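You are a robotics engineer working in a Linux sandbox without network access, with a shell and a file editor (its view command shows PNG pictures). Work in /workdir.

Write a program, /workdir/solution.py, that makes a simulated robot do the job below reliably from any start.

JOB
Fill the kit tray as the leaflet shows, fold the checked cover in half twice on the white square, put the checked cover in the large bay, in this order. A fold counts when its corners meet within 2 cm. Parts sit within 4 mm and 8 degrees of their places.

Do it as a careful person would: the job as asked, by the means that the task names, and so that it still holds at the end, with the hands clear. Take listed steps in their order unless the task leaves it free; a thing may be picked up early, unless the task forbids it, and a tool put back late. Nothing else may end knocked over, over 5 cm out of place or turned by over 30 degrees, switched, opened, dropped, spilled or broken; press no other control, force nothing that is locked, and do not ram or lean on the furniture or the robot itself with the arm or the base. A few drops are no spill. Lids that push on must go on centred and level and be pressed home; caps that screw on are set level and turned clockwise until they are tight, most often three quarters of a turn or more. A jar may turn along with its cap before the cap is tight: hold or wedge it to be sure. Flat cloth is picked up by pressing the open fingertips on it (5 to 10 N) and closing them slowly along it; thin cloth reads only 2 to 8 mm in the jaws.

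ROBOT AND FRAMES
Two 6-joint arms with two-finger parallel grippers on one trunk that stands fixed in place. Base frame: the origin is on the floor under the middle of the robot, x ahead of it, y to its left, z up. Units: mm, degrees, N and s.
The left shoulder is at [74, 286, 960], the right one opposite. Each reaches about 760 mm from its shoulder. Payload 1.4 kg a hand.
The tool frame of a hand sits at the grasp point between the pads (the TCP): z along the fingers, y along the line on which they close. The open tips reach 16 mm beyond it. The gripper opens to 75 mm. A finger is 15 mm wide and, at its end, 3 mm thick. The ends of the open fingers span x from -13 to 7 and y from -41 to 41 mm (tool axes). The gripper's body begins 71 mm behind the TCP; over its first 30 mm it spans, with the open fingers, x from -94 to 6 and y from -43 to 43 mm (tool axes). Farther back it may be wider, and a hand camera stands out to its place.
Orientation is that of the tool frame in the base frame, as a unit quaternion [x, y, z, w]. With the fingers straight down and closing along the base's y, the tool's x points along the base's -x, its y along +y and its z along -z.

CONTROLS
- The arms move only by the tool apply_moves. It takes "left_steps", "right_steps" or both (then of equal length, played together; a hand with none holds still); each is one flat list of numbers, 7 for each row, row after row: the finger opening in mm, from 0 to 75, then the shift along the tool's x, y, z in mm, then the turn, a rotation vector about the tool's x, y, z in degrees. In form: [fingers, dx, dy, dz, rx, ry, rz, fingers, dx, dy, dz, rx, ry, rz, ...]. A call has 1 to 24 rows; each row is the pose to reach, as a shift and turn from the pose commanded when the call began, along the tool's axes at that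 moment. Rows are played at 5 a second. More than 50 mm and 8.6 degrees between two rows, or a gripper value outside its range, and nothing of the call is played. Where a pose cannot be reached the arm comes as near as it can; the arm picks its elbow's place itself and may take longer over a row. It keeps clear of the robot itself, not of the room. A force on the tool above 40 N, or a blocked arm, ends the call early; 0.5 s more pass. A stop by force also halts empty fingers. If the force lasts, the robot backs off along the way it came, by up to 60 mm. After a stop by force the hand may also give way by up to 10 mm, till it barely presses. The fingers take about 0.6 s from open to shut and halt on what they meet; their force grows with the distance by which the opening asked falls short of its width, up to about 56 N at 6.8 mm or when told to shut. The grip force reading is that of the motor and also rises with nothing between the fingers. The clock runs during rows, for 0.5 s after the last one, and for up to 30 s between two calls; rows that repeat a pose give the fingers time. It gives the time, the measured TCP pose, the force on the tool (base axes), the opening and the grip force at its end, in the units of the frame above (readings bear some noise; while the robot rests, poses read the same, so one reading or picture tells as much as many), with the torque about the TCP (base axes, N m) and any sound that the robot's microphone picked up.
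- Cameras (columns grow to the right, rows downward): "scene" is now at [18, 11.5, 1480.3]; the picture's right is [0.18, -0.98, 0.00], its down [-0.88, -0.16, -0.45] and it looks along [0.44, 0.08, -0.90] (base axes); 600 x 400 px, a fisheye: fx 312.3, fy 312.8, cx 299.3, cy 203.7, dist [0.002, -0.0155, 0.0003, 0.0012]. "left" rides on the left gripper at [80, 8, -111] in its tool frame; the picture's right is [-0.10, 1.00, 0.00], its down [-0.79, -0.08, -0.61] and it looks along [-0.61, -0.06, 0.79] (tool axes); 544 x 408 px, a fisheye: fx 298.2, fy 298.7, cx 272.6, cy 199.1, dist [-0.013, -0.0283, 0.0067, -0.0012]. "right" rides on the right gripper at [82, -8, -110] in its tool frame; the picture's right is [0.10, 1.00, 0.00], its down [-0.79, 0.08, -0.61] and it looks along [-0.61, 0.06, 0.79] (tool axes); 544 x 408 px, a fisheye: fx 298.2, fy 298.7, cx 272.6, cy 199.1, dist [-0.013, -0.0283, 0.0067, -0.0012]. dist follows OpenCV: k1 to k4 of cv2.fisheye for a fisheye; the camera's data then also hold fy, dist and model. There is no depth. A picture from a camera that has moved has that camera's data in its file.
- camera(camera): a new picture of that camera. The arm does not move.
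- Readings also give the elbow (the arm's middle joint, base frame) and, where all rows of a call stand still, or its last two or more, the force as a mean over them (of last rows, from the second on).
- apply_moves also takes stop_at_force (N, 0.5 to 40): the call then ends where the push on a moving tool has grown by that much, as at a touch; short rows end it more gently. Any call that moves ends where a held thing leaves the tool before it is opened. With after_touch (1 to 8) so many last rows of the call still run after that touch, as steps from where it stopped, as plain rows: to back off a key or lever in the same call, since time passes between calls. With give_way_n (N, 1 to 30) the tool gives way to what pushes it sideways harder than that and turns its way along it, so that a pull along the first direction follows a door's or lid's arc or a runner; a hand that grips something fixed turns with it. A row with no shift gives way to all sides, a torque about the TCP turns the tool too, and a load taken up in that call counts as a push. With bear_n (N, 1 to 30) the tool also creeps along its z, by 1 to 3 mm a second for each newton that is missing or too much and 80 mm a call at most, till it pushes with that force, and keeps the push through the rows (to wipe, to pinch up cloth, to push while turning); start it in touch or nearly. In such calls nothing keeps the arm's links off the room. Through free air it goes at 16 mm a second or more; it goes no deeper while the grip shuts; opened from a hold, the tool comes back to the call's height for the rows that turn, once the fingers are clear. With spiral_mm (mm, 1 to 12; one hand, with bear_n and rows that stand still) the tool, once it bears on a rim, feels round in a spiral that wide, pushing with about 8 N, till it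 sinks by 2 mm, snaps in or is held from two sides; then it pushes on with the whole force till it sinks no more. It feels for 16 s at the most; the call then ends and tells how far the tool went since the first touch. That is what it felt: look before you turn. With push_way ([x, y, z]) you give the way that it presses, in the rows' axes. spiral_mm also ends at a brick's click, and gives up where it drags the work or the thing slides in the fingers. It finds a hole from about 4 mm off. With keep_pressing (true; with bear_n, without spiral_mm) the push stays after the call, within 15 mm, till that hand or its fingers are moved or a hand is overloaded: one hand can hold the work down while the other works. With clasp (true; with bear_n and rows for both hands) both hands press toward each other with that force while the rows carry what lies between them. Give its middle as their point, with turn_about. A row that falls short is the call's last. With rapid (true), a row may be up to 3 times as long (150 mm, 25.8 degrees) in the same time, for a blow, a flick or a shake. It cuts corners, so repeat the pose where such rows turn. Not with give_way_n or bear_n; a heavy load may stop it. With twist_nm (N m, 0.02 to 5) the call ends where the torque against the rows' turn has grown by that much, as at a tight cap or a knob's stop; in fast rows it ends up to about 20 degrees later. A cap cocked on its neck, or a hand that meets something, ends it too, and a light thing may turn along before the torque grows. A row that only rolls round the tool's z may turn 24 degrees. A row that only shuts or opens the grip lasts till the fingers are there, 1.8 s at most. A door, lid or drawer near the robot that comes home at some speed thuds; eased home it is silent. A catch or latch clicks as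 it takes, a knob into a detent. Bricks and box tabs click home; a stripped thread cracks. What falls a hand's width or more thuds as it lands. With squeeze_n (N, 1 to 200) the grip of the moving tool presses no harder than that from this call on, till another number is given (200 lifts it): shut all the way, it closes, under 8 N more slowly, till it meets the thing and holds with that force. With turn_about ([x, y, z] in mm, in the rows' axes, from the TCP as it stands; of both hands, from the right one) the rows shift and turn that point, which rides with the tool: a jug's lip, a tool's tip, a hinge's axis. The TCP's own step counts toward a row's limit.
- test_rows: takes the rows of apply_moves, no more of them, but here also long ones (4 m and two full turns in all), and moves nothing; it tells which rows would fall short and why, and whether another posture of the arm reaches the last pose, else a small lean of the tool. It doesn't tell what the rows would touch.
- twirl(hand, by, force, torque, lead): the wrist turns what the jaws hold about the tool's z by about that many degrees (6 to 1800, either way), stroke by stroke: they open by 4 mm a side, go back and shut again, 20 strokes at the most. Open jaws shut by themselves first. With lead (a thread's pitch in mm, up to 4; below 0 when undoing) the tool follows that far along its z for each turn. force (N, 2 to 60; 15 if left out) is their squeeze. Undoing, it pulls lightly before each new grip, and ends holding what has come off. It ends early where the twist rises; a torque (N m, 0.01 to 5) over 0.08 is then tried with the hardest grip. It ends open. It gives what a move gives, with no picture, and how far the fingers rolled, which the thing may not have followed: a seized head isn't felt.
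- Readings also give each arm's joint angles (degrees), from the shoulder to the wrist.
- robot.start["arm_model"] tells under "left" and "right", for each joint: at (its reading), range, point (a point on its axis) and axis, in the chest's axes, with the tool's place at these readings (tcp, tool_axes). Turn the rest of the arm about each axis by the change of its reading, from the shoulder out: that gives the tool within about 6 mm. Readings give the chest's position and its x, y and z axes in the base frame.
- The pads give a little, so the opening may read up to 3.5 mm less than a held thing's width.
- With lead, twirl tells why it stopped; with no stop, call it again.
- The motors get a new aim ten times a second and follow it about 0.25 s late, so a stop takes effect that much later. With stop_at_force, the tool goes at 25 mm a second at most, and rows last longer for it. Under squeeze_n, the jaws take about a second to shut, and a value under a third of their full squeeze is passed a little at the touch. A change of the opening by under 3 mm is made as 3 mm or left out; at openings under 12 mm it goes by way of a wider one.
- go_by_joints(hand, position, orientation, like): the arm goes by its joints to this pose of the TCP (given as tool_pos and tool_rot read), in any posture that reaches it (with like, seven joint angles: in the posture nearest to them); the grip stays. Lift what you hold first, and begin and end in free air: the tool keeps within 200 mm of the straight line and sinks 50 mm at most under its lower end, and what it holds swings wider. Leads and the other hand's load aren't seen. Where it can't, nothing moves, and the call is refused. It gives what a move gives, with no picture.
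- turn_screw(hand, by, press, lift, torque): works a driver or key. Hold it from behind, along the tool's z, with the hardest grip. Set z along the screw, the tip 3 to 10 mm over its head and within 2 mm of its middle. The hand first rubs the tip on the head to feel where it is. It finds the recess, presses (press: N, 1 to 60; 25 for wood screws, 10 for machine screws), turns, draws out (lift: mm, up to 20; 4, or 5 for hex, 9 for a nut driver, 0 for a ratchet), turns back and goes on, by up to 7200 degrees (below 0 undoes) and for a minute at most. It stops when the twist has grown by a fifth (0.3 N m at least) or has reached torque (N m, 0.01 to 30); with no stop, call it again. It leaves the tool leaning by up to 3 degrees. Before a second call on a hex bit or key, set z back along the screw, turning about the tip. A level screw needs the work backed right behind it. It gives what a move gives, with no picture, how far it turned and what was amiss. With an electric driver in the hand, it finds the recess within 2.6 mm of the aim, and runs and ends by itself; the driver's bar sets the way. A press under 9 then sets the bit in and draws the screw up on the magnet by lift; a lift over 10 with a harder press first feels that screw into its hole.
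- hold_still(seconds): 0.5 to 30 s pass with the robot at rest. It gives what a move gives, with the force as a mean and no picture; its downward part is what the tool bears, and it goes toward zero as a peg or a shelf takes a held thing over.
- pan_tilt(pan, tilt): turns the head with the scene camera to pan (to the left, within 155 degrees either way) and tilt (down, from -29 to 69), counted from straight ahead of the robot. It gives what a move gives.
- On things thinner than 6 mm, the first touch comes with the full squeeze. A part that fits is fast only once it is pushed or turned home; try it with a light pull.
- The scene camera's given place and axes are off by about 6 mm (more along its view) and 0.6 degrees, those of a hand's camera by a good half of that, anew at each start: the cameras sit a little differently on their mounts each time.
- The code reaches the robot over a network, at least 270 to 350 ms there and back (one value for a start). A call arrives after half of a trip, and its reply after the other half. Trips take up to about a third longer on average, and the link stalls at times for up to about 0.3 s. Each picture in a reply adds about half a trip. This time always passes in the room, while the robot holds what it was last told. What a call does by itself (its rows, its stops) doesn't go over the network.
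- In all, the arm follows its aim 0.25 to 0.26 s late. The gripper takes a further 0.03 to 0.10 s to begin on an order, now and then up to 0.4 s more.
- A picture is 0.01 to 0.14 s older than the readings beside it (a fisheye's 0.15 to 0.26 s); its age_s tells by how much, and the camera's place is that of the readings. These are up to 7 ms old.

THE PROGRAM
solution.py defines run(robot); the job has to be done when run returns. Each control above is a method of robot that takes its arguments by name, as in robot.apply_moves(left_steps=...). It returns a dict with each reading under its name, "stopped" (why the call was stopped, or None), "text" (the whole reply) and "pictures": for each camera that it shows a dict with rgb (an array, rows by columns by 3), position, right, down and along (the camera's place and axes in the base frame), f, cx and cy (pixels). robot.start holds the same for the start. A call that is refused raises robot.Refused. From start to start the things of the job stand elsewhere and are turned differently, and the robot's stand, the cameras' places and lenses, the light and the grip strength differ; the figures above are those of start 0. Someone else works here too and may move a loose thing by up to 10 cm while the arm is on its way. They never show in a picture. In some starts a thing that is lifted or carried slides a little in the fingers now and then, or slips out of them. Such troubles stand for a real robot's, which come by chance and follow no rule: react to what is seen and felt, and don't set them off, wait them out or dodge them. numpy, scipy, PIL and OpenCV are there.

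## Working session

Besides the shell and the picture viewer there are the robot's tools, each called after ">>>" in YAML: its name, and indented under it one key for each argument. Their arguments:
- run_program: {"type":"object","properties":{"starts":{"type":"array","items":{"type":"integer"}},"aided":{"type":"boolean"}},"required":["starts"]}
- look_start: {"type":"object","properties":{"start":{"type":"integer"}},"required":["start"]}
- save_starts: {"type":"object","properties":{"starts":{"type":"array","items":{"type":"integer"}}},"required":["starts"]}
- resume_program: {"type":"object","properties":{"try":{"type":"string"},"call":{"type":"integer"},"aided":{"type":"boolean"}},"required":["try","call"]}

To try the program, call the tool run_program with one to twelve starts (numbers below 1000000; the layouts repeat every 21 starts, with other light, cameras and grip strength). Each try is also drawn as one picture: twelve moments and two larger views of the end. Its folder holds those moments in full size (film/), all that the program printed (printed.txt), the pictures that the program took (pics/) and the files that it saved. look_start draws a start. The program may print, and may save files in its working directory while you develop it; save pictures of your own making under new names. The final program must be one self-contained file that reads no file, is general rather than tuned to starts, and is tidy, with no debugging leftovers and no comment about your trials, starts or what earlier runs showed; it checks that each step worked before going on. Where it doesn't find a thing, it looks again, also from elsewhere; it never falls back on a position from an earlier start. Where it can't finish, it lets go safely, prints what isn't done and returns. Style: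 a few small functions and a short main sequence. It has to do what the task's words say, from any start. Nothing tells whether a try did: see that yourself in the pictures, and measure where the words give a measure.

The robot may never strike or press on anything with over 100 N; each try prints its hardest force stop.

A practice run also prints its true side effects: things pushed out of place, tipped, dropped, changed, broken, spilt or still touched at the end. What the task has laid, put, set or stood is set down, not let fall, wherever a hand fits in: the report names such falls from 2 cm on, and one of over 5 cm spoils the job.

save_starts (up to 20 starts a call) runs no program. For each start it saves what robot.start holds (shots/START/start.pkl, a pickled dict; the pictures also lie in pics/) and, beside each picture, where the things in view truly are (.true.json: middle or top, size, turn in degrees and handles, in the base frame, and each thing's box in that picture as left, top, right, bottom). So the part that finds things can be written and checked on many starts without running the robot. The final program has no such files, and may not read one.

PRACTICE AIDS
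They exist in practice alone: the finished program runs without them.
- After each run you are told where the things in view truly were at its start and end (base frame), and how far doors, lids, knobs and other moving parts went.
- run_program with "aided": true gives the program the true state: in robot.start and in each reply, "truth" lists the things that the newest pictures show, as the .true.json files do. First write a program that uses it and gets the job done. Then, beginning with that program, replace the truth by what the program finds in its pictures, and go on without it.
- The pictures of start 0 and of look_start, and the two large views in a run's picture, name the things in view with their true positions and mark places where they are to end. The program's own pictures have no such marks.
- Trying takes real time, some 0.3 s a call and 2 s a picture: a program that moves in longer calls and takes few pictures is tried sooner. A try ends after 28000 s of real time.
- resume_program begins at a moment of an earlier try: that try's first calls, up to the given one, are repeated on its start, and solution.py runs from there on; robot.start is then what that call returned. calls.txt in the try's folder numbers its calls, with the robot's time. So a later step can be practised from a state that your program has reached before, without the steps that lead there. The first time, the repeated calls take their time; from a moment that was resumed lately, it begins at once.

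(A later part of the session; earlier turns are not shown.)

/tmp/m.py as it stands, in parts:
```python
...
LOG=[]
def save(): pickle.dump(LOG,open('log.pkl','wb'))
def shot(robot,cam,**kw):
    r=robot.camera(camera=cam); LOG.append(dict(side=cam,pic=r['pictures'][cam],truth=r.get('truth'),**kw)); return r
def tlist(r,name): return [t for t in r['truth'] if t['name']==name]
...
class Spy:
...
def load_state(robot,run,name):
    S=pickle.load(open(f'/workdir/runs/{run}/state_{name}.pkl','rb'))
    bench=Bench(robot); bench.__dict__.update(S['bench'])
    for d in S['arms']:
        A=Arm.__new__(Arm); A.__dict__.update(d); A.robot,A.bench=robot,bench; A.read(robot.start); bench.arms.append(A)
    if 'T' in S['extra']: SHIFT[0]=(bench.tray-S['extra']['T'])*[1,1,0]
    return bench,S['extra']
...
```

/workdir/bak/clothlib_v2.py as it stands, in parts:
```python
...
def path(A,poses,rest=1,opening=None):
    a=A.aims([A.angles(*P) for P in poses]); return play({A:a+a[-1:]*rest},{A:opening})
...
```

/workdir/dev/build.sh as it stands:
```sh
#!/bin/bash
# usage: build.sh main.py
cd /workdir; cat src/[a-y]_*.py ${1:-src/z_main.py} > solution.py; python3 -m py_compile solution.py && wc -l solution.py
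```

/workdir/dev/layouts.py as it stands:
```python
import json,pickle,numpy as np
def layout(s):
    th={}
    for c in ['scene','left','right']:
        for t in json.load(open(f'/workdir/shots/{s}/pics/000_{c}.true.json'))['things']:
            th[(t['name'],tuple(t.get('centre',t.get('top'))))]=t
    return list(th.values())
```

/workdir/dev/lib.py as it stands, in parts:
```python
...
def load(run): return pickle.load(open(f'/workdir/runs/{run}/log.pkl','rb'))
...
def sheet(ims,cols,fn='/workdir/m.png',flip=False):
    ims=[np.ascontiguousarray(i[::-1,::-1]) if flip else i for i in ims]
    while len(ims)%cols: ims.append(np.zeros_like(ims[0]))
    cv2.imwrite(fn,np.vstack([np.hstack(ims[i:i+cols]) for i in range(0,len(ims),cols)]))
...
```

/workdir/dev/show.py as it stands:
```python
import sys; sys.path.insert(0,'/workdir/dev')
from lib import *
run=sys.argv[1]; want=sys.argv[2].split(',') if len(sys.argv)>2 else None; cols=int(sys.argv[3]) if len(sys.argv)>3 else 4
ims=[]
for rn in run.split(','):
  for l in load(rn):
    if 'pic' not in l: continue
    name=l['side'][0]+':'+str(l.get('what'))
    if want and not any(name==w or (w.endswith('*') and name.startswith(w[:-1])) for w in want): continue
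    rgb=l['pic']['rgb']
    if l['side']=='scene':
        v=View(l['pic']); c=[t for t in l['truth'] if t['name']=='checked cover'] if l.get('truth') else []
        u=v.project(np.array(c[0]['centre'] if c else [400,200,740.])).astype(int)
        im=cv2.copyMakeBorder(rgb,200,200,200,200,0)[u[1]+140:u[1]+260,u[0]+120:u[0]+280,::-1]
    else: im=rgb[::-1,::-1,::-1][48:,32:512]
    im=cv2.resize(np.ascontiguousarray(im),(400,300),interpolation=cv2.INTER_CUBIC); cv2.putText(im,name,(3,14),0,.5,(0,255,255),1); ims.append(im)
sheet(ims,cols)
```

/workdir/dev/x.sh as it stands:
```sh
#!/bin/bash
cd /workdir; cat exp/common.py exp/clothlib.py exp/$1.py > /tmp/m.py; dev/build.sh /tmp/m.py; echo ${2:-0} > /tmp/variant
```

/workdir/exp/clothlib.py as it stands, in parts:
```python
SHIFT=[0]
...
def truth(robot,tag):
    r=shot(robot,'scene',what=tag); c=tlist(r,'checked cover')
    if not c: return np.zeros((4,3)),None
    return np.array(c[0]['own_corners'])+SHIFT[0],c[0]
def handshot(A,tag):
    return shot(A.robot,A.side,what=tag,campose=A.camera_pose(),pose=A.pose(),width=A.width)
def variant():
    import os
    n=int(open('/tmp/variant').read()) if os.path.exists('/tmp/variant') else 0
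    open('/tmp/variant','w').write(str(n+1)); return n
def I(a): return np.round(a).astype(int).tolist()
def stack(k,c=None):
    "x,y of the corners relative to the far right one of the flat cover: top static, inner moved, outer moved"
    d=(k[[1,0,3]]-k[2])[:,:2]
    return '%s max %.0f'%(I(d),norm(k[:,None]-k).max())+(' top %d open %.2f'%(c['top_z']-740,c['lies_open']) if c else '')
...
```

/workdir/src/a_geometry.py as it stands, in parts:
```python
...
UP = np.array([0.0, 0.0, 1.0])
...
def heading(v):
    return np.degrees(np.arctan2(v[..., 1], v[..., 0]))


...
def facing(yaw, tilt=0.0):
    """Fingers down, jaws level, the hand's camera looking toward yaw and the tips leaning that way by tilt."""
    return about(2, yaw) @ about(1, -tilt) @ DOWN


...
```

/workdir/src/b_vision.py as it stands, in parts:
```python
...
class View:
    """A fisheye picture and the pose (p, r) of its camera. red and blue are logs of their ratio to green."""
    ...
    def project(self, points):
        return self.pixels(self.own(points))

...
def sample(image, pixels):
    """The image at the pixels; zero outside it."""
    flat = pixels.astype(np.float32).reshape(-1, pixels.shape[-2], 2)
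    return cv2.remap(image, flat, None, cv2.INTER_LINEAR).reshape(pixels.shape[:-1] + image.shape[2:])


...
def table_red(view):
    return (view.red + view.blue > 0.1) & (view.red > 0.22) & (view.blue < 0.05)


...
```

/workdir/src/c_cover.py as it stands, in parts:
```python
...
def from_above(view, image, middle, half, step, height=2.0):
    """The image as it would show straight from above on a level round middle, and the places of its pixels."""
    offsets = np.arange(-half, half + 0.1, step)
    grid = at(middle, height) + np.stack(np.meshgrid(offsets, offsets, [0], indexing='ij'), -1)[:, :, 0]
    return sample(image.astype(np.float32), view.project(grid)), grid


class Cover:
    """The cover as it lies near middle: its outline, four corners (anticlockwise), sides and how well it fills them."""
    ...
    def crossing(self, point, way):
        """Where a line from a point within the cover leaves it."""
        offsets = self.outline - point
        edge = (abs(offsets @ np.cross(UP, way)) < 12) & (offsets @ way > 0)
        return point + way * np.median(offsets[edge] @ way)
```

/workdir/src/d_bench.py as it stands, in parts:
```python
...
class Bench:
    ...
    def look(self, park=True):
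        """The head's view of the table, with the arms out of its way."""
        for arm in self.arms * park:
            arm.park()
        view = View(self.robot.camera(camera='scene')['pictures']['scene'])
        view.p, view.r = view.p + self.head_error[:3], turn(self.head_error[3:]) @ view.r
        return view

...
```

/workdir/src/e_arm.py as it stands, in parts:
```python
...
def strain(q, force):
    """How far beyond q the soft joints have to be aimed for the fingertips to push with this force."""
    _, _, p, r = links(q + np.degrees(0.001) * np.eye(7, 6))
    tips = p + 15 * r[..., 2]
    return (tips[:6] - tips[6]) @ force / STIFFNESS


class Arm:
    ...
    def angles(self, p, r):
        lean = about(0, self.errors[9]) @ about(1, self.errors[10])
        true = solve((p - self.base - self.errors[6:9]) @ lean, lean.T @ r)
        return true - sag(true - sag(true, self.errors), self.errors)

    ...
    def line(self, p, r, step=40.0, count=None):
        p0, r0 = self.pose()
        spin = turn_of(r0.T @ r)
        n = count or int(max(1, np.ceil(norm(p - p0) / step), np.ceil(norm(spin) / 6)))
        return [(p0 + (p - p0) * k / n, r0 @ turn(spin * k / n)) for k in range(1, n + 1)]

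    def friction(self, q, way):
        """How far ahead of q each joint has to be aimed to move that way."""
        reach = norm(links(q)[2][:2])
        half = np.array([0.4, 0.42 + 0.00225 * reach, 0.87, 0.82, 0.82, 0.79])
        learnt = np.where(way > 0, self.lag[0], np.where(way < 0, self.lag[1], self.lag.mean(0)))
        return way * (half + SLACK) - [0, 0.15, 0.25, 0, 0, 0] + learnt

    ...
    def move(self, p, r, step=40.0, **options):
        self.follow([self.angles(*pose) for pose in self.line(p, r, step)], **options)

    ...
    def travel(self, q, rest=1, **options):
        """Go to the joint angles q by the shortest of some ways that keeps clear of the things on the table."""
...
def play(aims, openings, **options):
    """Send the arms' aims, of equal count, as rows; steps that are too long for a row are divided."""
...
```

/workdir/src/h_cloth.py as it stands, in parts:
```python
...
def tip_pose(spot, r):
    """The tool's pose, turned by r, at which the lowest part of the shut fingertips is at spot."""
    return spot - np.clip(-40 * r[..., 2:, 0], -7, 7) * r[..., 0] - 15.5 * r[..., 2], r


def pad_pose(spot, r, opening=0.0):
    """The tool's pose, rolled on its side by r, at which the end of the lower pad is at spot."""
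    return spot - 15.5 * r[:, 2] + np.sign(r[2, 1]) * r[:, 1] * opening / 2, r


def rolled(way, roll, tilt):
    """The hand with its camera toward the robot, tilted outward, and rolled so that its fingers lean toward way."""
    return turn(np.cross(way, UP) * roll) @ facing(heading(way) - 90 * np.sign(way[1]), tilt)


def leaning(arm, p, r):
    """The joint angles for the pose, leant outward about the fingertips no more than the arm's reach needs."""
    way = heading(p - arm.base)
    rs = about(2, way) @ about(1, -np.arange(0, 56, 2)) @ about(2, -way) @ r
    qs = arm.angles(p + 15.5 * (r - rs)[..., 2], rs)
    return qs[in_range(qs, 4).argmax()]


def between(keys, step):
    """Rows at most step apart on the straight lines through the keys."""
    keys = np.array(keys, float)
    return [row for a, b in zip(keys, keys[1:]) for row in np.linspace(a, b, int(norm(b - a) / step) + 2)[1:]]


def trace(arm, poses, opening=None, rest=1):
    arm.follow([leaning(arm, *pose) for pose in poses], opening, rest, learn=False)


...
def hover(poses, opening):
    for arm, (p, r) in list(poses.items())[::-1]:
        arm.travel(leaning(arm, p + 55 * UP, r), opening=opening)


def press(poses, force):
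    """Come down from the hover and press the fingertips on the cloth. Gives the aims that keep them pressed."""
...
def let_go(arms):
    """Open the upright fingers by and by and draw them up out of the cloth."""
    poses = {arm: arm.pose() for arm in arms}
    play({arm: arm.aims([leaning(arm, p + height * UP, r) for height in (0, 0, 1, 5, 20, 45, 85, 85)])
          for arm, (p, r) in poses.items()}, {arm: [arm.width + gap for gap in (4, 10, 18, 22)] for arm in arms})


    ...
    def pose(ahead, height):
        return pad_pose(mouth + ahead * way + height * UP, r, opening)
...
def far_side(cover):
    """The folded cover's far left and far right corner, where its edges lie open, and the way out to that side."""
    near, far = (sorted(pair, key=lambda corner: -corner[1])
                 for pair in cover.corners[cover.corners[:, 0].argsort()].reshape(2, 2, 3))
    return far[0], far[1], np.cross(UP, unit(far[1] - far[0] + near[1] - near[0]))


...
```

View /workdir/m.png

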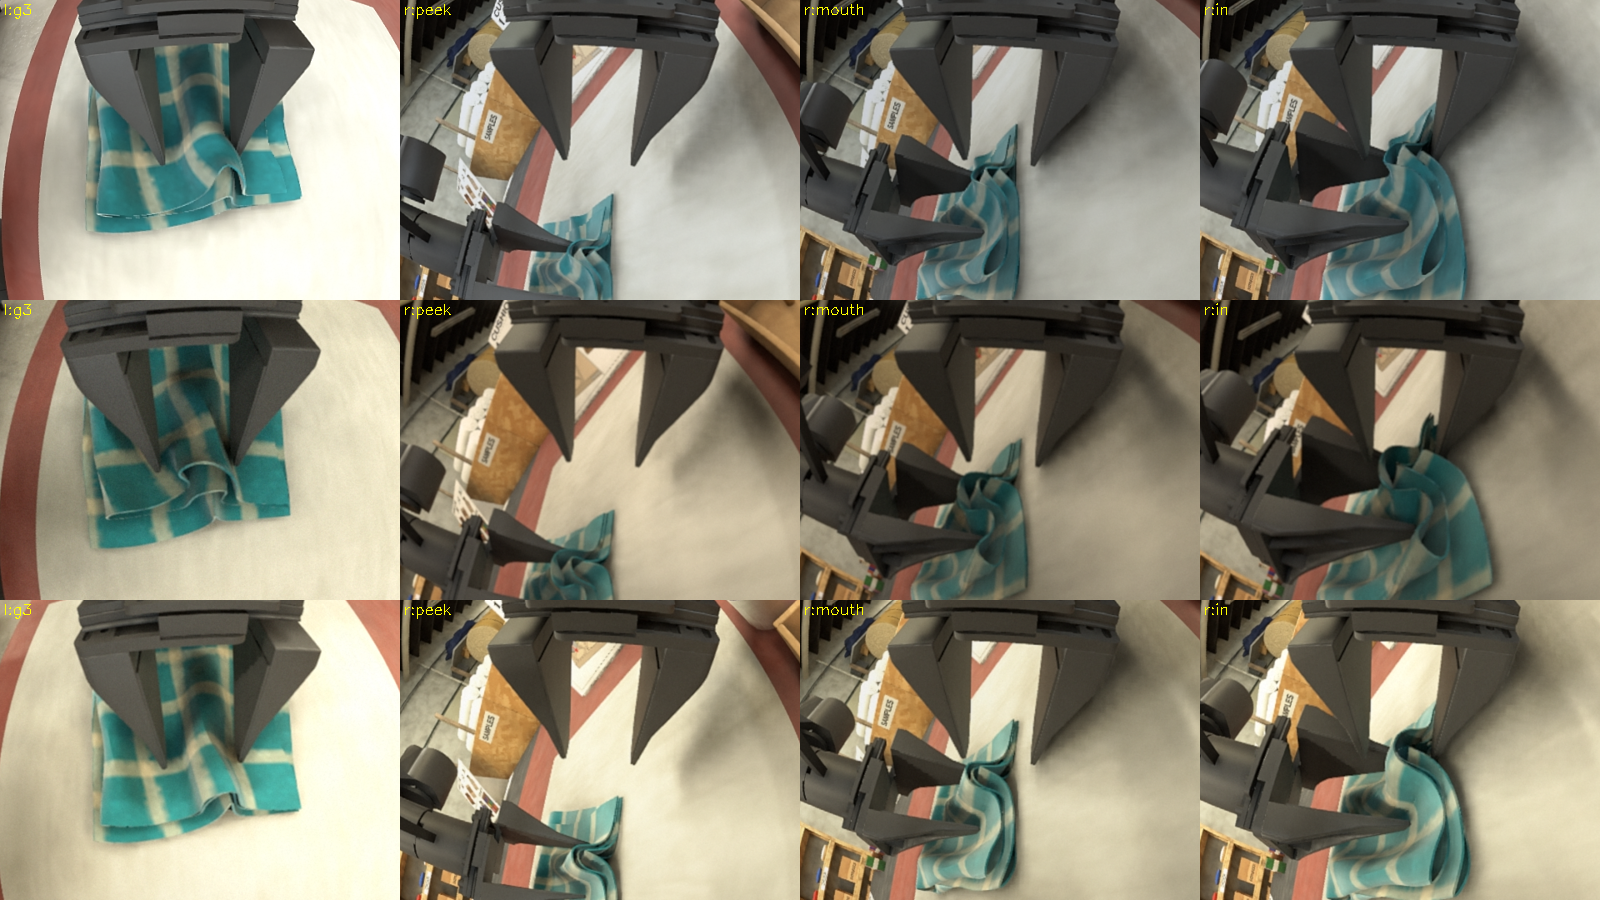

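```bash
cd /workdir && cat > dev/t41.py <<'E'
import sys; sys.path.insert(0,'/workdir/dev')
class P: pass
from lib import *
from layouts import layout
ims=[]
for s in range(20):
    S=pickle.load(open(f'/workdir/shots/{s}/start.pkl','rb')); v=View(S['pictures']['scene'])
    sq=[t for t in layout(s) if t['name']=='white square'][0]['top']
    m,g=from_above(v,table_red(v),np.array(sq[:2])+[0,-100],640,4,0)
    rows=abs(g[:,0,0]-sq[0]-50)<100
    prof=(m[rows]>.5).mean(0); ys=g[0,:,1]-sq[1]
    k=np.flatnonzero((ys>185)&(prof<.3))
    print(s,sq[:2],'edge',ys[k[0]] if len(k) else None,end='; ')
    if s in(0,2,4,11):
        im,_=from_above(v,v.rgb,np.array(sq[:2])+[0,50],600,3,0); ims.append(np.ascontiguousarray(im[::-1,::-1,::-1]).astype(np.uint8))
sheet(ims,4)
E
python3 dev/t41.py
```

```text
0 [435.0, 140.0] edge 188.0; 1 [435.0, 190.0] edge 188.0; 2 [385.0, 290.0] edge 352.0; 3 [385.0, 240.0] edge 188.0; 4 [485.0, 290.0] edge 188.0; 5 [435.0, 140.0] edge 188.0; 6 [435.0, 190.0] edge 284.0; 7 [385.0, 240.0] edge 316.0; 8 [385.0, 240.0] edge 264.0; 9 [435.0, 140.0] edge 444.0; 10 [385.0, 240.0] edge 456.0; 11 [335.0, 240.0] edge 188.0; 12 [385.0, 290.0] edge 344.0; 13 [385.0, 140.0] edge 188.0; 14 [385.0, 240.0] edge 392.0; 15 [385.0, 240.0] edge 188.0; 16 [385.0, 190.0] edge 416.0; 17 [385.0, 140.0] edge 188.0; 18 [385.0, 190.0] edge 272.0; 19 [385.0, 240.0] edge 376.0; 
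```

View /workdir/m.png

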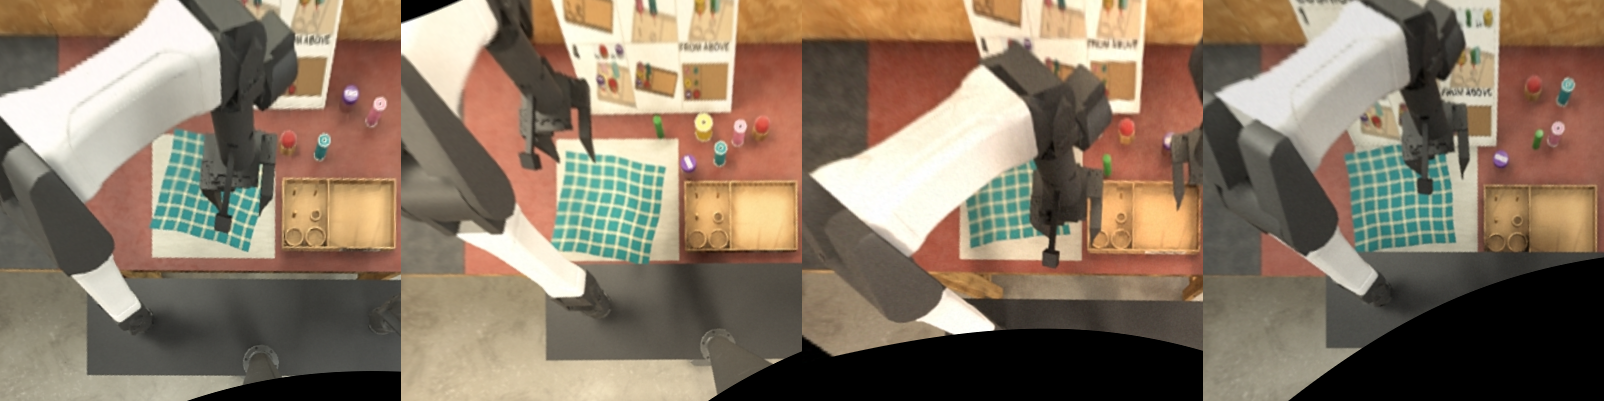

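```bash
cd /workdir && cat exp/g4.py exp/g5.py exp/g7.py | cut -c1-250; for r in 033 034 035 036 037 038 039 040 041 042 043 044 045 046 047; do echo "-- $r"; cut -c1-170 runs/${r}_start1/printed.txt | head -12; done | head -130
```

```text
VAR=[[(100,60,40,15),(100,60,40,28),(0,60,70,7),(0,60,70,15),(-90,60,70,28),(-90,60,55,3),(100,25,55,7),(0,25,55,20),(-90,25,30,20),(50,100,55,7),(-50,100,55,20)]]
def run(robot):
  try:
    robot=Spy(robot); bench,ex=load_state(robot,'022_start1','strip'); L,R=bench.arms; X=np.array([1.,0,0]); Y=np.array([0,1.,0])
    cover=Cover(bench.look(),bench.square); k0,c=truth(robot,'0before')
    for i,(dy,d,w,f) in enumerate(VAR[variant()]):
        TAG[0]='%x'%i; spot=cover.crossing(cover.middle+dy*Y,X)-d*X+2*UP; p,r=tip_pose(spot,facing(0))
        L.travel(L.angles(p+30*UP,r),opening=w); L.settle(p+6*UP,r,1.5,2); aim=pressed(L,(p,r),f); shut(L,aim); handshot(L,'pinch'); wd=L.width; off=L.pose()[0]-p
        reopen(L,aim,w); L.move(p+30*UP,r); k,c=truth(robot,'x')
        print((dy,d,w,f),wd,off.round().astype(int).tolist(),(k-k0)[:,:2].round().astype(int).tolist(),c['top_z']-740)
    bench.look(); truth(robot,'9before')
  finally: save()
VAR=[[dict(final=f,w=w,gap=g,f=n) for f,w,g,n in ((6,52,-7,7),(4,52,-7,7),(4,52,-7,7),(6,52,-7,7),(0,52,-7,7),(0,52,-7,7))],
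 [dict(final=f,w=w,gap=g,f=n) for f,w,g,n in ((0,64,-7,7),(0,64,-7,7),(4,64,-7,7),(4,64,-7,7),(0,64,-7,3),(0,64,-7,3))]]
def run(robot):
  try:
    robot=Spy(robot); bench,ex=load_state(robot,'022_start1','strip'); L,R=bench.arms; X=np.array([1.,0,0])
    for i,V in enumerate(VAR[variant()]):
        print(list(V.values()),end=''); end=1-2*(i%2); ks=[1,2] if end>0 else [0,3]
        cover=Cover(bench.look(),bench.square); k0,c=truth(robot,'%dbefore'%i); ol,o_r,tl,tr=ends(cover,X)
        if end<0: ol,o_r=o_r,ol
        way=unit(ol-o_r); inn=np.cross(way,UP); inn*=-np.sign(inn@X)
        edge=cover.crossing(o_r+60*inn+40*way,-way); yaw=heading(inn)+180; TAG[0]=str(i); print((k0[ks[1]]-k0[ks[0]])[:2].round().astype(int).tolist(),end='')
        w=V['w']; g=edge+way*(w/2-V['gap']); p,r=tip_pose(g+2*UP,facing(yaw))
        L.travel(L.angles(p+40*UP,r),opening=w); _carry({L:(p+12*UP,r)},15); L.settle(p+6*UP,r,1.5,2); aim=pressed(L,(p,r),V['f']); shut_to(L,aim,V['final']); handshot(L,'pinch')
        print(' w',L.width,L.reply['left_grip_force'],end='')
        up=[lean_pose(L,g+UP*z+way*s,r) for s,z in((0,5),(1,15),(3,30),(10,50),(20,70),(35,90),(50,110))]
        path(L,up); handshot(L,'lift'); k,c=truth(robot,'x'); print(' lifted',(k[ks]-k0[ks]).round().astype(int).tolist(),L.width)
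        path(L,up[-2::-1]); p,r=L.pose(); path(L,[lean_to(L,(p+UP*h-way*s,r)) for h,s in((-2,0),(-3,6),(-3,12),(-3,18),(-3,24),(0,30),(25,30),(60,30),(90,30))],opening=[L.width+4,L.width+14,L.width+26,L.width+38,w])
    bench.look(); truth(robot,'9before')
  finally: save()
VAR=[[dict(),dict(f=22),dict(f=2),dict(tilt=20),dict(step=16),dict(d=25),dict(d=110)]]
def run(robot):
  try:
    robot=Spy(robot); bench,ex=load_state(robot,'022_start1','strip'); L,R=bench.arms; X=np.array([1.,0,0]); Y=np.array([0,1.,0])
    for i,U in enumerate(VAR[variant()]):
        V=dict(d=68,w=70,f=7,tilt=0,step=4); V.update(U); TAG[0]=str(i)
        cover=Cover(bench.look(),bench.square); k0,c=truth(robot,'%dbefore'%i); ol,o_r,tl,tr=ends(cover,X); way=unit(o_r-ol); out=np.cross(UP,way)
        span=lambda k: np.array([norm(k[2]-k[3]),norm(k[0]-k[1])]); print(U,span(k0).round(),c['top_z']-740,end=': ')
        g=(ol+o_r)/2-V['d']*out; r=facing(heading(out),V['tilt']); p,r=tip_pose(g+2*UP,r); w=V['w']
        L.travel(L.angles(p+30*UP,r),opening=w); L.settle(p+6*UP,r,1.5,2); aim=pressed(L,(p,r),V['f'])
        for to in (54,38,22,10,0):
            for _ in range(3):
                ws=np.maximum(to,np.arange(min(L.width,L.opening)-V['step'],to-V['step']-4*(to==0),-V['step']))
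                if not len(ws) or not play({L:[aim]*len(ws)},{L:ws})['stopped']: break
            k,c=truth(robot,'x'); print('%.0f'%L.width,(span(k0)-span(k)).round().astype(int).tolist(),end=' ')
        print(); reopen(L,aim,w); L.move(p+30*UP,r)
        for s,e in ((1,o_r),(-1,ol))[::1-2*(i%2)]:
            r=facing(heading(out)); a=e-75*out-s*way*50; p,r=tip_pose(a+2*UP,r); L.travel(L.angles(p+30*UP,r),opening=0); L.settle(p+6*UP,r,3,1); pressed(L,(p,r),4)
            qs=[L.angles(p+s*way*x,r) for x in range(6,43,6)]; play({L:[q+L.friction(q,np.sign(qs[-1]-qs[0]))+strain(q,-4*UP) for q in qs]},{}); L.move(L.pose()[0]+30*UP,r)
    bench.look(); truth(robot,'9before')
  finally: save()
-- 033
{} w 3.3 [0, -2, 0] hang [[61, -2, 19], [56, -9, 23], [73, -15, 48], [72, -4, 48]] 3.3
laid [[-25, 11], [-38, 17], [-6, -6]] max 42 top 50 open 0.26
=> [[-24, 11], [-38, 17], [-6, -6]] max 42 top 28 open 0.29
state folded at call 22
-- 034
{} [303. 303.] 15.0: 53 [20, 19] 37 [34, 33] 20 [52, 43] 17 [59, 39] 3 [70, 38] 
{'f': 22} [269. 303.] 29.0: 53 [18, 19] 49 [24, 25] 21 [55, 57] 12 [64, 63] 3 [70, 68] 
Traceback (most recent call last):
  File "solution.py", line 1158, in run
    cover=Cover(bench.look(),bench.square); k0,c=truth(robot,'%dbefore'%i); ol,o_r,tl,tr=ends(cover,X); way=unit(o_r-ol); out=np.cross(UP,way)
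  File "solution.py", line 427, in __init__
    raise Trouble('the cover is not in sight')
<run_path>.Trouble: the cover is not in sight
-- 035
{'f': 22} w 7.8 [-2, -1, 0]3.7 laid [[-22, 7], [-47, 22], [-5, -14]] max 55 top 52 open 0.26
=> [[-22, 7], [-47, 22], [-5, -14]] max 55 top 27 open 0.28
state folded at call 21
-- 036
{'f': 28, 'w': 60} w 10.4 [-5, 1, -5]3.3 laid [[-24, -7], [-32, 26], [-5, -6]] max 42 top 36 open 0.25
=> [[-22, -3], [-32, 26], [-5, -7]] max 43 top 27 open 0.28
state folded at call 22
-- 037
{'f': 15} w 3.3 [0, -1, 0]3.3 laid [[-28, 13], [-43, 22], [-6, -6]] max 48 top 53 open 0.27
=> [[-27, 13], [-42, 22], [-6, -6]] max 47 top 28 open 0.29
state folded at call 22
-- 038
{'f': 22, 'w': 50} w 10.4 [-1, 0, -1]9.6 laid [[-80, 61], [-83, 60], [-176, 48]] max 183 top 55 open 0.27
=> [[-74, 67], [-78, 62], [-175, 49]] max 182 top 44 open 0.28
state folded at call 21
-- 039
{'mode': 'snap'} mid 36.6 [38, 36] shut 3.3 [76, 64] hang 3.3
=> [[-4, -19], [-26, 4], [-10, -4]] max 33 top 43 open 0.25
state folded at call 22
-- 040
{'mode': 'free', 'h': 5} mid 37.7 [38, 37] up 37.0 [35, 34] shut 2.6 [61, 38] hang 2.6
=> [[-22, -2], [-61, 1], [-47, -10]] max 61 top 39 open 0.29
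state folded at call 25
-- 041
{'mode': 'twice', 'h': 14} mid 38.5 [38, 37] open 73.6 [38, 37] mid2 38.1 [75, 74] up 38.5 [75, 74] shut 3.3 [77, 74] hang 3.3
=> [[-12, 0], [-25, 2], [-15, -7]] max 25 top 32 open 0.28
state folded at call 34
-- 042
{'bias': 5} {}
off -13.9 shut 8.5 [70, 70] [33, -37, -37, 33] hang [1, 29, 30, 2]
=> [[-29, 21], [-24, 45], [-5, -6]] max 55 top 45 open 0.28
state folded at call 27
 clamp w 3.7 [-2, -2, -5] [-2, -15, -5] hang 3.7 [1, 93, 77, 1]
laid [[-119, 35], [-89, 33], [-27, -83]] max 150 top 53 open 0.30
=> [[-115, 36], [-88, 31], [-26, -86]] max 151 top 51 open 0.33 in bay [-13.  33.  15.] [ 28. 165.   1.]
-- 043
{'w2': 60, 'mid2': 0, 'bias': 3} {'depth': 55}
off -11.9 shut 7.0 [94, 71] [35, -36, -56, 39] hang [13, 32, 35, 18]
=> [[-12, -2], [-27, 18], [-10, -8]] max 33 top 42 open 0.23
state folded at call 24
 clamp w 7.0 [-2, 1, -3] [-2, -6, 0] hang 5.9 [88, 107, 94, 88]
laid [[-14, 3], [-10, -3], [-4, -13]] max 19 top 54 open 0.18
=> [[-13, 4], [-12, -5], [-4, -13]] max 19 top 54 open 0.22 in bay [ 7. -6. 15.] [63. 72.  1.]
-- 044
{'step': 40, 'roll': 35} {}
off 0.5=3.0 shut 3.0 [64, 61] [23, -38, -40, 24] hang [1, 9, 23, 17]
=> [[-14, -5], [-78, 0], [-75, -9]] max 78 top 30 open 0.28
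state folded at call 30
 clamp w 7.8 [-12, -3, -7] [-10, -11, -5]>7.8=4.1 hang 3.3 [45, 72, 53, 53]
=> [[-19, 3], [-15, -7], [-15, -8]] max 22 top 33 open 0.25 in bay [16.  4. 10.] [89. 83.  1.]
-- 045
{'h': 6, 'roll': 35} {'depth': 55}
off 0.5>7.4=3.3 shut 3.3 [80, 70] [25, -45, -49, 31] hang [1, 21, 37, 29]
=> [[18, -26], [-12, 5], [-2, -3]] max 43 top 26 open 0.27
state folded at call 31
 clamp w 6.3 [-2, 1, -5] [2, -8, -4]>6.3>6.7>5.5=7.0 hang 7.0 [61, 77, 79, 85]
=> [[16, -5], [3, -4], [5, 10]] max 23 top 41 open 0.23 in bay [ 2.  4. 12.] [56. 61.  1.]
-- 046
{'h': 6, 'step': 40, 'roll': 35, 'd': 80} {'depth': 36}
off 0.5=3.7 shut 3.7 [74, 69] [29, -41, -44, 31] hang [16, 27, 33, 36]
=> [[-11, 3], [-28, 20], [-27, 24]] max 36 top 32 open 0.28
state folded at call 28
 clamp w 3.0 [-1, -1, -4] [-1, -16, -4]=3.0 hang 3.0 [3, 51, 52, 2]
=> [[-89, 84], [-91, 123], [-21, 9]] max 154 top 46 open 0.25 in bay [-19.  38.  17.] [-72. 171.  25.]
-- 047
{'mid': 44, 'mid2': 44, 'h': 8, 'roll': 35, 'step': 40} {}
off 0.5=3.0 shut 3.0 [66, 62] [25, -37, -40, 26] hang [1, 16, 21, 23]
=> [[-20, 4], [-46, 5], [-39, 3]] max 46 top 31 open 0.29
state folded at call 28
 clamp w 3.7 [-2, 2, -5] [0, -10, -4]=3.7 hang 3.3 [43, 70, 72, 79]
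=> [[-26, 4], [-71, -28], [-37, 8]] max 79 top 46 open 0.25 in bay [ 1.  1. 13.] [ 41. 108.  22.]
```

```bash
cd /workdir && cat > exp/k7.py <<'E'
VAR=[('073_start9',dict(inset=62,in3=25,w=66)),('074_start1',dict(inset=62,in3=14,w=50)),('075_start2',dict(inset=50,in3=25,w=66))]
def run(robot):
  try:
    name,a=VAR[variant()]; print(a)
    robot=Spy(robot); bench,ex=load_state(robot,name,'folded'); H,A=bench.arms
    cover=Cover(bench.look(),bench.square)
    left,right,out=far_side(cover); way=np.cross(UP,out)
    mouth=cover.crossing((left+right)/2-a['inset']*out,-way); w=a['w']
    p,r=tip_pose(mouth+a['in3']*way+4*UP,facing(heading(way),-15))
    hover({H:(p,r)},w); press({H:(p,r)},14)
    R=rolled(way,60,10); pk=pad_pose(mouth-45*way+22*UP+30*out,R,60.)
    A.travel(leaning(A,pk[0]+40*UP,R),opening=60.); A.move(*pk,rest=3)
    q=H.angles(p,r); toward=-out; moving=H.angles(p+20*toward,r)-q
    extra=H.friction(q,np.where(abs(moving)>.5,np.sign(moving),H.way))+strain(q,-14*UP)
    for s in (4,8,12,16,20):
        play({H:[H.angles(p+toward*s/2,r)+extra]*3},{H:w-s})
        if s>4: handshot(A,'m%d'%s); LOG[-1]['kw']=dict(mouth=mouth,way=way,out=out,width=H.width); print(H.width,end=' ')
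    aside=toward*10
    H.move(p+aside+9*UP,r,rest=2); trace(H,[(p+aside+h*UP,r) for h in (12,20,35,55,80)])
    handshot(A,'mfree'); LOG[-1]['kw']=dict(mouth=mouth,way=way,out=out)
  finally: save()
E
cat > dev/mouth3.py <<'E'
import sys; sys.path.insert(0,'/workdir/dev')
class P: pass
from lib import *
ims=[]
for run in sys.argv[1].split(','):
    for l in load(run):
        if 'mouth' in l.get('kw',{}) and 'out' in l['kw']:
            v=View(l['pic']); v.p,v.r=l['campose']; k=l['kw']
            g=k['mouth']+np.arange(-45,45,.3)[None,:,None]*k['out']+np.arange(32,-16,-.3)[:,None,None]*UP
            im=sample(v.rgb,v.project(g))[...,::-1].astype(np.uint8).copy()
            cv2.line(im,(125,150),(175,150),(0,0,255),1); cv2.putText(im,run[:3]+l['what'],(3,14),0,.5,(0,0,255),1); ims.append(im)
sheet(ims,int(sys.argv[2]))
E
dev/x.sh k7 0
```

```text
1212 solution.py
```

>>> resume_program:
  try: "073_start9"
  call: 107
  aided: true

```text
start 9: the program ran to its end; ended at 296 s after 22 calls; force stops 0; side effects: none; picture: runs/095_start9/film.png
truly, at the start (base frame, mm): thread spool middle [698.0, -395.0, 768.0], turned 22.0 degrees; thread spool middle [553.0, -143.0, 768.0], turned -168.0 degrees; braid reel middle [395.0, -449.0, 760.0], turned -39.0 degrees; needle tube middle [520.0, -239.0, 769.0], turned -92.0 degrees; button tin middle [634.0, 46.0, 760.0], turned 123.0 degrees; pincushion middle [612.0, -322.0, 763.0], turned -173.0 degrees; checked cover middle [429.0, 167.0, 741.0], its own corners [[261.0, 311.0, 741.0], [285.0, 10.0, 742.0], [588.0, 28.0, 741.0], [564.0, 330.0, 741.0]], 100% lying open; white square top [435.0, 140.0, 740.0], turned -90.0 degrees; large bay top [375.0, -290.0, 745.0], turned -90.0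 degrees; kit tray middle [375.0, -225.0, 758.0], turned -90.0 degrees
truly, at the end (base frame, mm): thread spool middle [553.0, -143.0, 768.0], turned -168.0 degrees; button tin middle [634.0, 46.0, 760.0], turned 123.0 degrees; checked cover middle [356.0, 164.0, 746.0], its own corners [[418.0, 95.0, 746.0], [428.0, 99.0, 741.0], [432.0, 96.0, 742.0], [431.0, 93.0, 744.0]], 27% lying open; white square top [435.0, 140.0, 740.0], turned -90.0 degrees; large bay top [375.0, -290.0, 745.0], turned -90.0 degrees; kit tray middle [375.0, -225.0, 758.0], turned -90.0 degrees; leaflet middle [788.0, 68.0, 873.0], turned -93.0 degrees
{'inset': 62, 'in3': 25, 'w': 66}
56.3 53.6 48.6 44.6
```

>>> resume_program:
  try: "074_start1"
  call: 107
  aided: true

```text
start 1: the program ran to its end; ended at 307 s after 22 calls; force stops 0; side effects: none; picture: runs/096_start1/film.png
truly, at the start (base frame, mm): thread spool middle [525.0, -154.0, 768.0], turned -146.0 degrees; thread spool middle [674.0, -300.0, 768.0], turned -95.0 degrees; braid reel middle [589.0, -328.0, 760.0], turned -99.0 degrees; needle tube middle [514.0, -433.0, 769.0], turned -73.0 degrees; button tin middle [587.0, -66.0, 760.0], turned 68.0 degrees; pincushion middle [568.0, -243.0, 763.0], turned 92.0 degrees; checked cover middle [466.0, 197.0, 741.0], its own corners [[303.0, 347.0, 741.0], [316.0, 45.0, 742.0], [620.0, 53.0, 741.0], [606.0, 355.0, 741.0]], 100% lying open; white square top [435.0, 190.0, 740.0], turned -90.0 degrees; large bay top [375.0, -240.0, 745.0], turned -90.0 degrees; kit tray middle [375.0, -175.0, 758.0], turned -90.0 degrees
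truly, at the end (base frame, mm): thread spool middle [525.0, -154.0, 768.0], turned -146.0 degrees; button tin middle [587.0, -66.0, 760.0], turned 68.0 degrees; checked cover middle [352.0, 210.0, 746.0], its own corners [[416.0, 140.0, 746.0], [417.0, 138.0, 741.0], [418.0, 135.0, 742.0], [416.0, 139.0, 744.0]], 27% lying open; white square top [435.0, 190.0, 740.0], turned -90.0 degrees; large bay top [375.0, -240.0, 745.0], turned -90.0 degrees; kit tray middle [375.0, -175.0, 758.0], turned -90.0 degrees; leaflet middle [767.0, 108.0, 873.0], turned -91.0 degrees
{'inset': 62, 'in3': 14, 'w': 50}
40.0 38.1 34.4 30.0
```

>>> resume_program:
  try: "075_start2"
  call: 106
  aided: true

```text
start 2: the program ran to its end; ended at 296 s after 20 calls; force stops 0; side effects: none; picture: runs/097_start2/film.png
truly, at the start (base frame, mm): thread spool middle [500.0, -15.0, 768.0], turned 65.0 degrees; thread spool middle [560.0, -70.0, 768.0], turned -77.0 degrees; braid reel middle [584.0, 31.0, 760.0], turned 19.0 degrees; needle tube middle [577.0, 160.0, 769.0], turned 54.0 degrees; button tin middle [470.0, 76.0, 760.0], turned 22.0 degrees; pincushion middle [583.0, -137.0, 763.0], turned 15.0 degrees; checked cover middle [362.0, 318.0, 741.0], its own corners [[232.0, 498.0, 741.0], [184.0, 200.0, 742.0], [483.0, 145.0, 741.0], [531.0, 444.0, 741.0]], 100% lying open; white square top [385.0, 290.0, 740.0], turned -90.0 degrees; large bay top [325.0, -140.0, 745.0], turned -90.0 degrees; leaflet middle [738.0, 162.0, 873.0], turned -89.0 degrees; kit tray middle [325.0, -75.0, 758.0], turned -90.0 degrees
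truly, at the end (base frame, mm): thread spool middle [500.0, -15.0, 768.0], turned 65.0 degrees; thread spool middle [560.0, -70.0, 768.0], turned -77.0 degrees; braid reel middle [584.0, 31.0, 760.0], turned 19.0 degrees; needle tube middle [577.0, 160.0, 769.0], turned 54.0 degrees; button tin middle [470.0, 76.0, 760.0], turned 22.0 degrees; pincushion middle [583.0, -137.0, 763.0], turned 15.0 degrees; checked cover middle [356.0, 311.0, 746.0], its own corners [[426.0, 242.0, 745.0], [424.0, 245.0, 741.0], [428.0, 243.0, 742.0], [427.0, 243.0, 744.0]], 26% lying open; white square top [385.0, 290.0, 740.0], turned -90.0 degrees; large bay top [325.0, -140.0, 745.0], turned -90.0 degrees; kit tray middle [325.0, -75.0, 758.0], turned -90.0 degrees; leaflet middle [738.0, 162.0, 873.0], turned -89.0 degrees
{'inset': 50, 'in3': 25, 'w': 66}
57.6 52.8 49.0 45.1
```

```bash
cd /workdir && python3 dev/mouth3.py 095_start9,096_start1,097_start2 5
```

```text
(no output)
```

View /workdir/m.png

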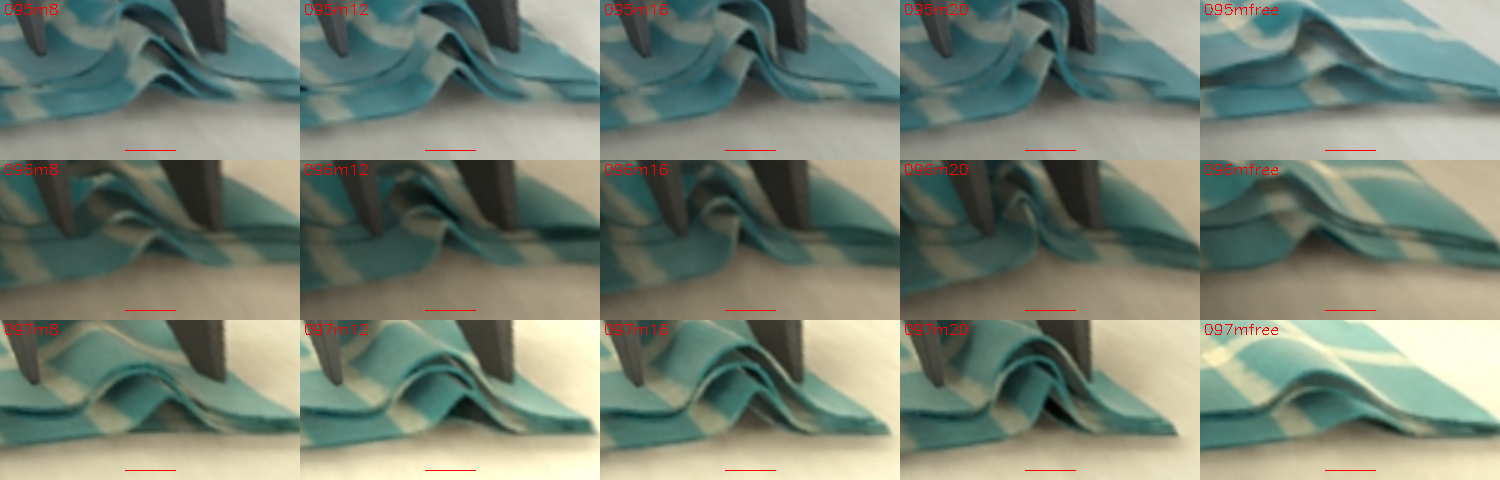

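```bash
cd /workdir && cat > exp/k8.py <<'E'
VAR=[('073_start9',dict(w=48,inset=58,in3=14,f=26,pin=1)),('074_start1',dict(w=64,inset=58,in3=14,f=26,pin=1)),('075_start2',dict(w=56,inset=58,in3=14,f=26,pin=0)),
]
def corners(robot,A,tag):
    r=handshot(A,tag); c=tlist(r,'checked cover'); p,R=A.pose()
    if not c: r=shot(robot,'scene',what=tag); c=tlist(r,'checked cover')
    k=np.array(c[0]['own_corners'])+SHIFT[0]
    print(' ',tag,A.width,I(k[2]-p-15.5*R[:,2]),I(k[[1,3,0]]-k[2]))
def run(robot):
  try:
    name,a=VAR[variant()]; print(a)
    robot=Spy(robot); bench,ex=load_state(robot,name,'folded'); A=bench.arms[0]
    cover=Cover(bench.look(),bench.square)
    left,right,out=far_side(cover); way=np.cross(UP,out)
    line=(left+right)/2-a['inset']*out; w=a['w']
    spot=cover.crossing(line,-way)+a['in3']*way; r=facing(heading(-way)); back=-way
    p,r=tip_pose(spot+4*UP,r)
    hover({A:(p,r)},w); press({A:(p,r)},a['f']); corners(robot,A,'pressed')
    q=A.angles(p,r); toward=-out*a['pin']
    moving=A.angles(p+20*toward,r)-q
    extra=A.friction(q,np.where(abs(moving)>.5,np.sign(moving),A.way))+strain(q,-a['f']*UP)
    for to in (w-22,w):
      for _ in range(4):
        shut=np.minimum(to,np.arange(w-min(A.width,w)+4,to+12,4))
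        if not play({A:[A.angles(p+toward*s/2,r)+extra for s in shut]},{A:w-shut})['stopped']: break
      corners(robot,A,'shut')
    p=p+toward*w/2
    keys=[(0,0),(5,25),(30,70),(65,115),(70,165),(60,200)]
    trace(A,[(p-x*back+h*UP,r) for x,h in between(keys,12)],rest=3); corners(robot,A,'hang')
    n=135
    keys=[(85,n+65),(68,n+12),(38,n-18),(5,n-50),(-25,n-82),(79-n,20),(75-n,10)]
    q=p+(75-n)*back
    trace(A,[(q-x*back+h*UP,r) for x,h in between(keys,9)],rest=2)
    let_go([A]); bench.look(); k,c=truth(robot,'3done')
    print('=>',stack(k,c))
  finally: save()
E
dev/x.sh k8 0
```

```text
1226 solution.py
```

>>> resume_program:
  try: "073_start9"
  call: 107
  aided: true

```text
start 9: the program ran to its end; ended at 303 s after 20 calls; force stops 0; side effects: none; picture: runs/098_start9/film.png
truly, at the start (base frame, mm): thread spool middle [698.0, -395.0, 768.0], turned 22.0 degrees; thread spool middle [553.0, -143.0, 768.0], turned -168.0 degrees; braid reel middle [395.0, -449.0, 760.0], turned -39.0 degrees; needle tube middle [520.0, -239.0, 769.0], turned -92.0 degrees; button tin middle [634.0, 46.0, 760.0], turned 123.0 degrees; pincushion middle [612.0, -322.0, 763.0], turned -173.0 degrees; checked cover middle [429.0, 167.0, 741.0], its own corners [[261.0, 311.0, 741.0], [285.0, 10.0, 742.0], [588.0, 28.0, 741.0], [564.0, 330.0, 741.0]], 100% lying open; white square top [435.0, 140.0, 740.0], turned -90.0 degrees; large bay top [375.0, -290.0, 745.0], turned -90.0 degrees; kit tray middle [375.0, -225.0, 758.0], turned -90.0 degrees
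truly, at the end (base frame, mm): thread spool middle [698.0, -395.0, 768.0], turned 22.0 degrees; thread spool middle [553.0, -143.0, 768.0], turned -168.0 degrees; braid reel middle [395.0, -449.0, 760.0], turned -39.0 degrees; needle tube middle [520.0, -239.0, 769.0], turned -92.0 degrees; button tin middle [634.0, 46.0, 760.0], turned 123.0 degrees; pincushion middle [612.0, -322.0, 763.0], turned -173.0 degrees; checked cover middle [348.0, 211.0, 747.0], its own corners [[387.0, 84.0, 741.0], [422.0, 227.0, 741.0], [425.0, 223.0, 742.0], [368.0, 132.0, 741.0]], 34% lying open; white square top [435.0, 140.0, 740.0], turned -90.0 degrees; large bay top [375.0, -290.0, 745.0], turned -90.0 degrees; fabric roll middle [380.0, 905.0, 775.0], turned -90.0 degrees; fabric roll middle [455.0, 905.0, 775.0], turned -90.0 degrees; fabric roll middle [380.0, 980.0, 775.0], turned -90.0 degrees
{'w': 48, 'inset': 58, 'in3': 14, 'f': 26, 'pin': 1}
  pressed 47.5 [60, -14, 2] [[-3, 3, -1], [-1, -2, 5], [-7, 2, 5]]
  shut 22.1 [59, -11, 0] [[-4, 3, -2], [-8, 9, 13], [-26, -1, 12]]
  shut 3.2 [61, -11, 0] [[-2, 3, -1], [-16, 13, 12], [-30, 0, 10]]
  hang 3.1 [75, -51, -200] [[-3, 5, -1], [-55, 51, 161], [-61, 44, 172]]
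=> [[-3, 4], [-38, -139], [-57, -91]] max 147 top 34 open 0.34
```

>>> resume_program:
  try: "074_start1"
  call: 107
  aided: true

```text
start 1: the program ran to its end; ended at 319 s after 20 calls; force stops 0; side effects: none; picture: runs/099_start1/film.png
truly, at the start (base frame, mm): thread spool middle [525.0, -154.0, 768.0], turned -146.0 degrees; thread spool middle [674.0, -300.0, 768.0], turned -95.0 degrees; braid reel middle [589.0, -328.0, 760.0], turned -99.0 degrees; needle tube middle [514.0, -433.0, 769.0], turned -73.0 degrees; button tin middle [587.0, -66.0, 760.0], turned 68.0 degrees; pincushion middle [568.0, -243.0, 763.0], turned 92.0 degrees; checked cover middle [466.0, 197.0, 741.0], its own corners [[303.0, 347.0, 741.0], [316.0, 45.0, 742.0], [620.0, 53.0, 741.0], [606.0, 355.0, 741.0]], 100% lying open; white square top [435.0, 190.0, 740.0], turned -90.0 degrees; large bay top [375.0, -240.0, 745.0], turned -90.0 degrees; kit tray middle [375.0, -175.0, 758.0], turned -90.0 degrees
truly, at the end (base frame, mm): thread spool middle [525.0, -154.0, 768.0], turned -146.0 degrees; thread spool middle [674.0, -300.0, 768.0], turned -95.0 degrees; braid reel middle [589.0, -328.0, 760.0], turned -99.0 degrees; needle tube middle [514.0, -433.0, 769.0], turned -73.0 degrees; button tin middle [587.0, -66.0, 760.0], turned 68.0 degrees; pincushion middle [568.0, -243.0, 763.0], turned 92.0 degrees; checked cover middle [336.0, 231.0, 751.0], its own corners [[380.0, 145.0, 744.0], [427.0, 241.0, 741.0], [383.0, 144.0, 741.0], [376.0, 178.0, 746.0]], 27% lying open; white square top [435.0, 190.0, 740.0], turned -90.0 degrees; large bay top [375.0, -240.0, 745.0], turned -90.0 degrees; fabric roll middle [380.0, 955.0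, 775.0], turned -90.0 degrees
{'w': 64, 'inset': 58, 'in3': 14, 'f': 26, 'pin': 1}
  pressed 63.6 [61, -13, 3] [[-2, 3, -1], [-3, 5, 2], [-4, 6, 8]]
  shut 20.7 [44, -15, -1] [[0, 5, -1], [-3, 6, 4], [-16, 8, 14]]
  shut 4.8 [47, -18, 0] [[-1, 6, -1], [-4, 6, 4], [-23, 8, 14]]
  hang 4.4 [21, -43, -19] [[41, -1, -183], [5, 34, -15], [-2, 30, 0]]
=> [[44, 97], [-3, 1], [-7, 34]] max 107 top 33 open 0.27
```

>>> resume_program:
  try: "075_start2"
  call: 106
  aided: true

```text
start 2: the program ran to its end; ended at 305 s after 19 calls; force stops 0; side effects: none; picture: runs/100_start2/film.png
truly, at the start (base frame, mm): thread spool middle [500.0, -15.0, 768.0], turned 65.0 degrees; thread spool middle [560.0, -70.0, 768.0], turned -77.0 degrees; braid reel middle [584.0, 31.0, 760.0], turned 19.0 degrees; needle tube middle [577.0, 160.0, 769.0], turned 54.0 degrees; button tin middle [470.0, 76.0, 760.0], turned 22.0 degrees; pincushion middle [583.0, -137.0, 763.0], turned 15.0 degrees; checked cover middle [362.0, 318.0, 741.0], its own corners [[232.0, 498.0, 741.0], [184.0, 200.0, 742.0], [483.0, 145.0, 741.0], [531.0, 444.0, 741.0]], 100% lying open; white square top [385.0, 290.0, 740.0], turned -90.0 degrees; large bay top [325.0, -140.0, 745.0], turned -90.0 degrees; leaflet middle [738.0, 162.0, 873.0], turned -89.0 degrees; kit tray middle [325.0, -75.0, 758.0], turned -90.0 degrees
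truly, at the end (base frame, mm): thread spool middle [500.0, -15.0, 768.0], turned 65.0 degrees; thread spool middle [560.0, -70.0, 768.0], turned -77.0 degrees; braid reel middle [584.0, 31.0, 760.0], turned 19.0 degrees; needle tube middle [577.0, 160.0, 769.0], turned 54.0 degrees; button tin middle [470.0, 76.0, 760.0], turned 22.0 degrees; pincushion middle [583.0, -137.0, 763.0], turned 15.0 degrees; checked cover middle [360.0, 358.0, 750.0], its own corners [[414.0, 234.0, 741.0], [441.0, 392.0, 741.0], [446.0, 388.0, 742.0], [375.0, 266.0, 741.0]], 32% lying open; white square top [385.0, 290.0, 740.0], turned -90.0 degrees; large bay top [325.0, -140.0, 745.0], turned -90.0 degrees
{'w': 56, 'inset': 58, 'in3': 14, 'f': 26, 'pin': 0}
  pressed 55.9 [63, -15, 3] [[-4, 2, -1], [0, 0, 2], [0, -1, 3]]
  shut 22.6 [57, -15, 4] [[-5, 2, -2], [-1, 0, 1], [-14, -2, 3]]
  shut 3.6 [55, -15, 3] [[-5, 3, -1], [-6, 1, 2], [-26, 0, 13]]
  hang 3.6 [66, -41, -201] [[-5, 3, -1], [-50, 26, 160], [-48, 22, 176]]
=> [[-5, 4], [-32, -154], [-71, -122]] max 160 top 52 open 0.32
```

```bash
cd /workdir && python3 dev/show.py 098_start9,099_start1,100_start2 'l:shut,l:hang,s:3done' 4 && python3 -c "
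import cv2;i=cv2.imread('m.png');cv2.imwrite('m.png',cv2.resize(i,None,fx=.75,fy=.75,interpolation=cv2.INTER_AREA))"
```

```text
(no output)
```

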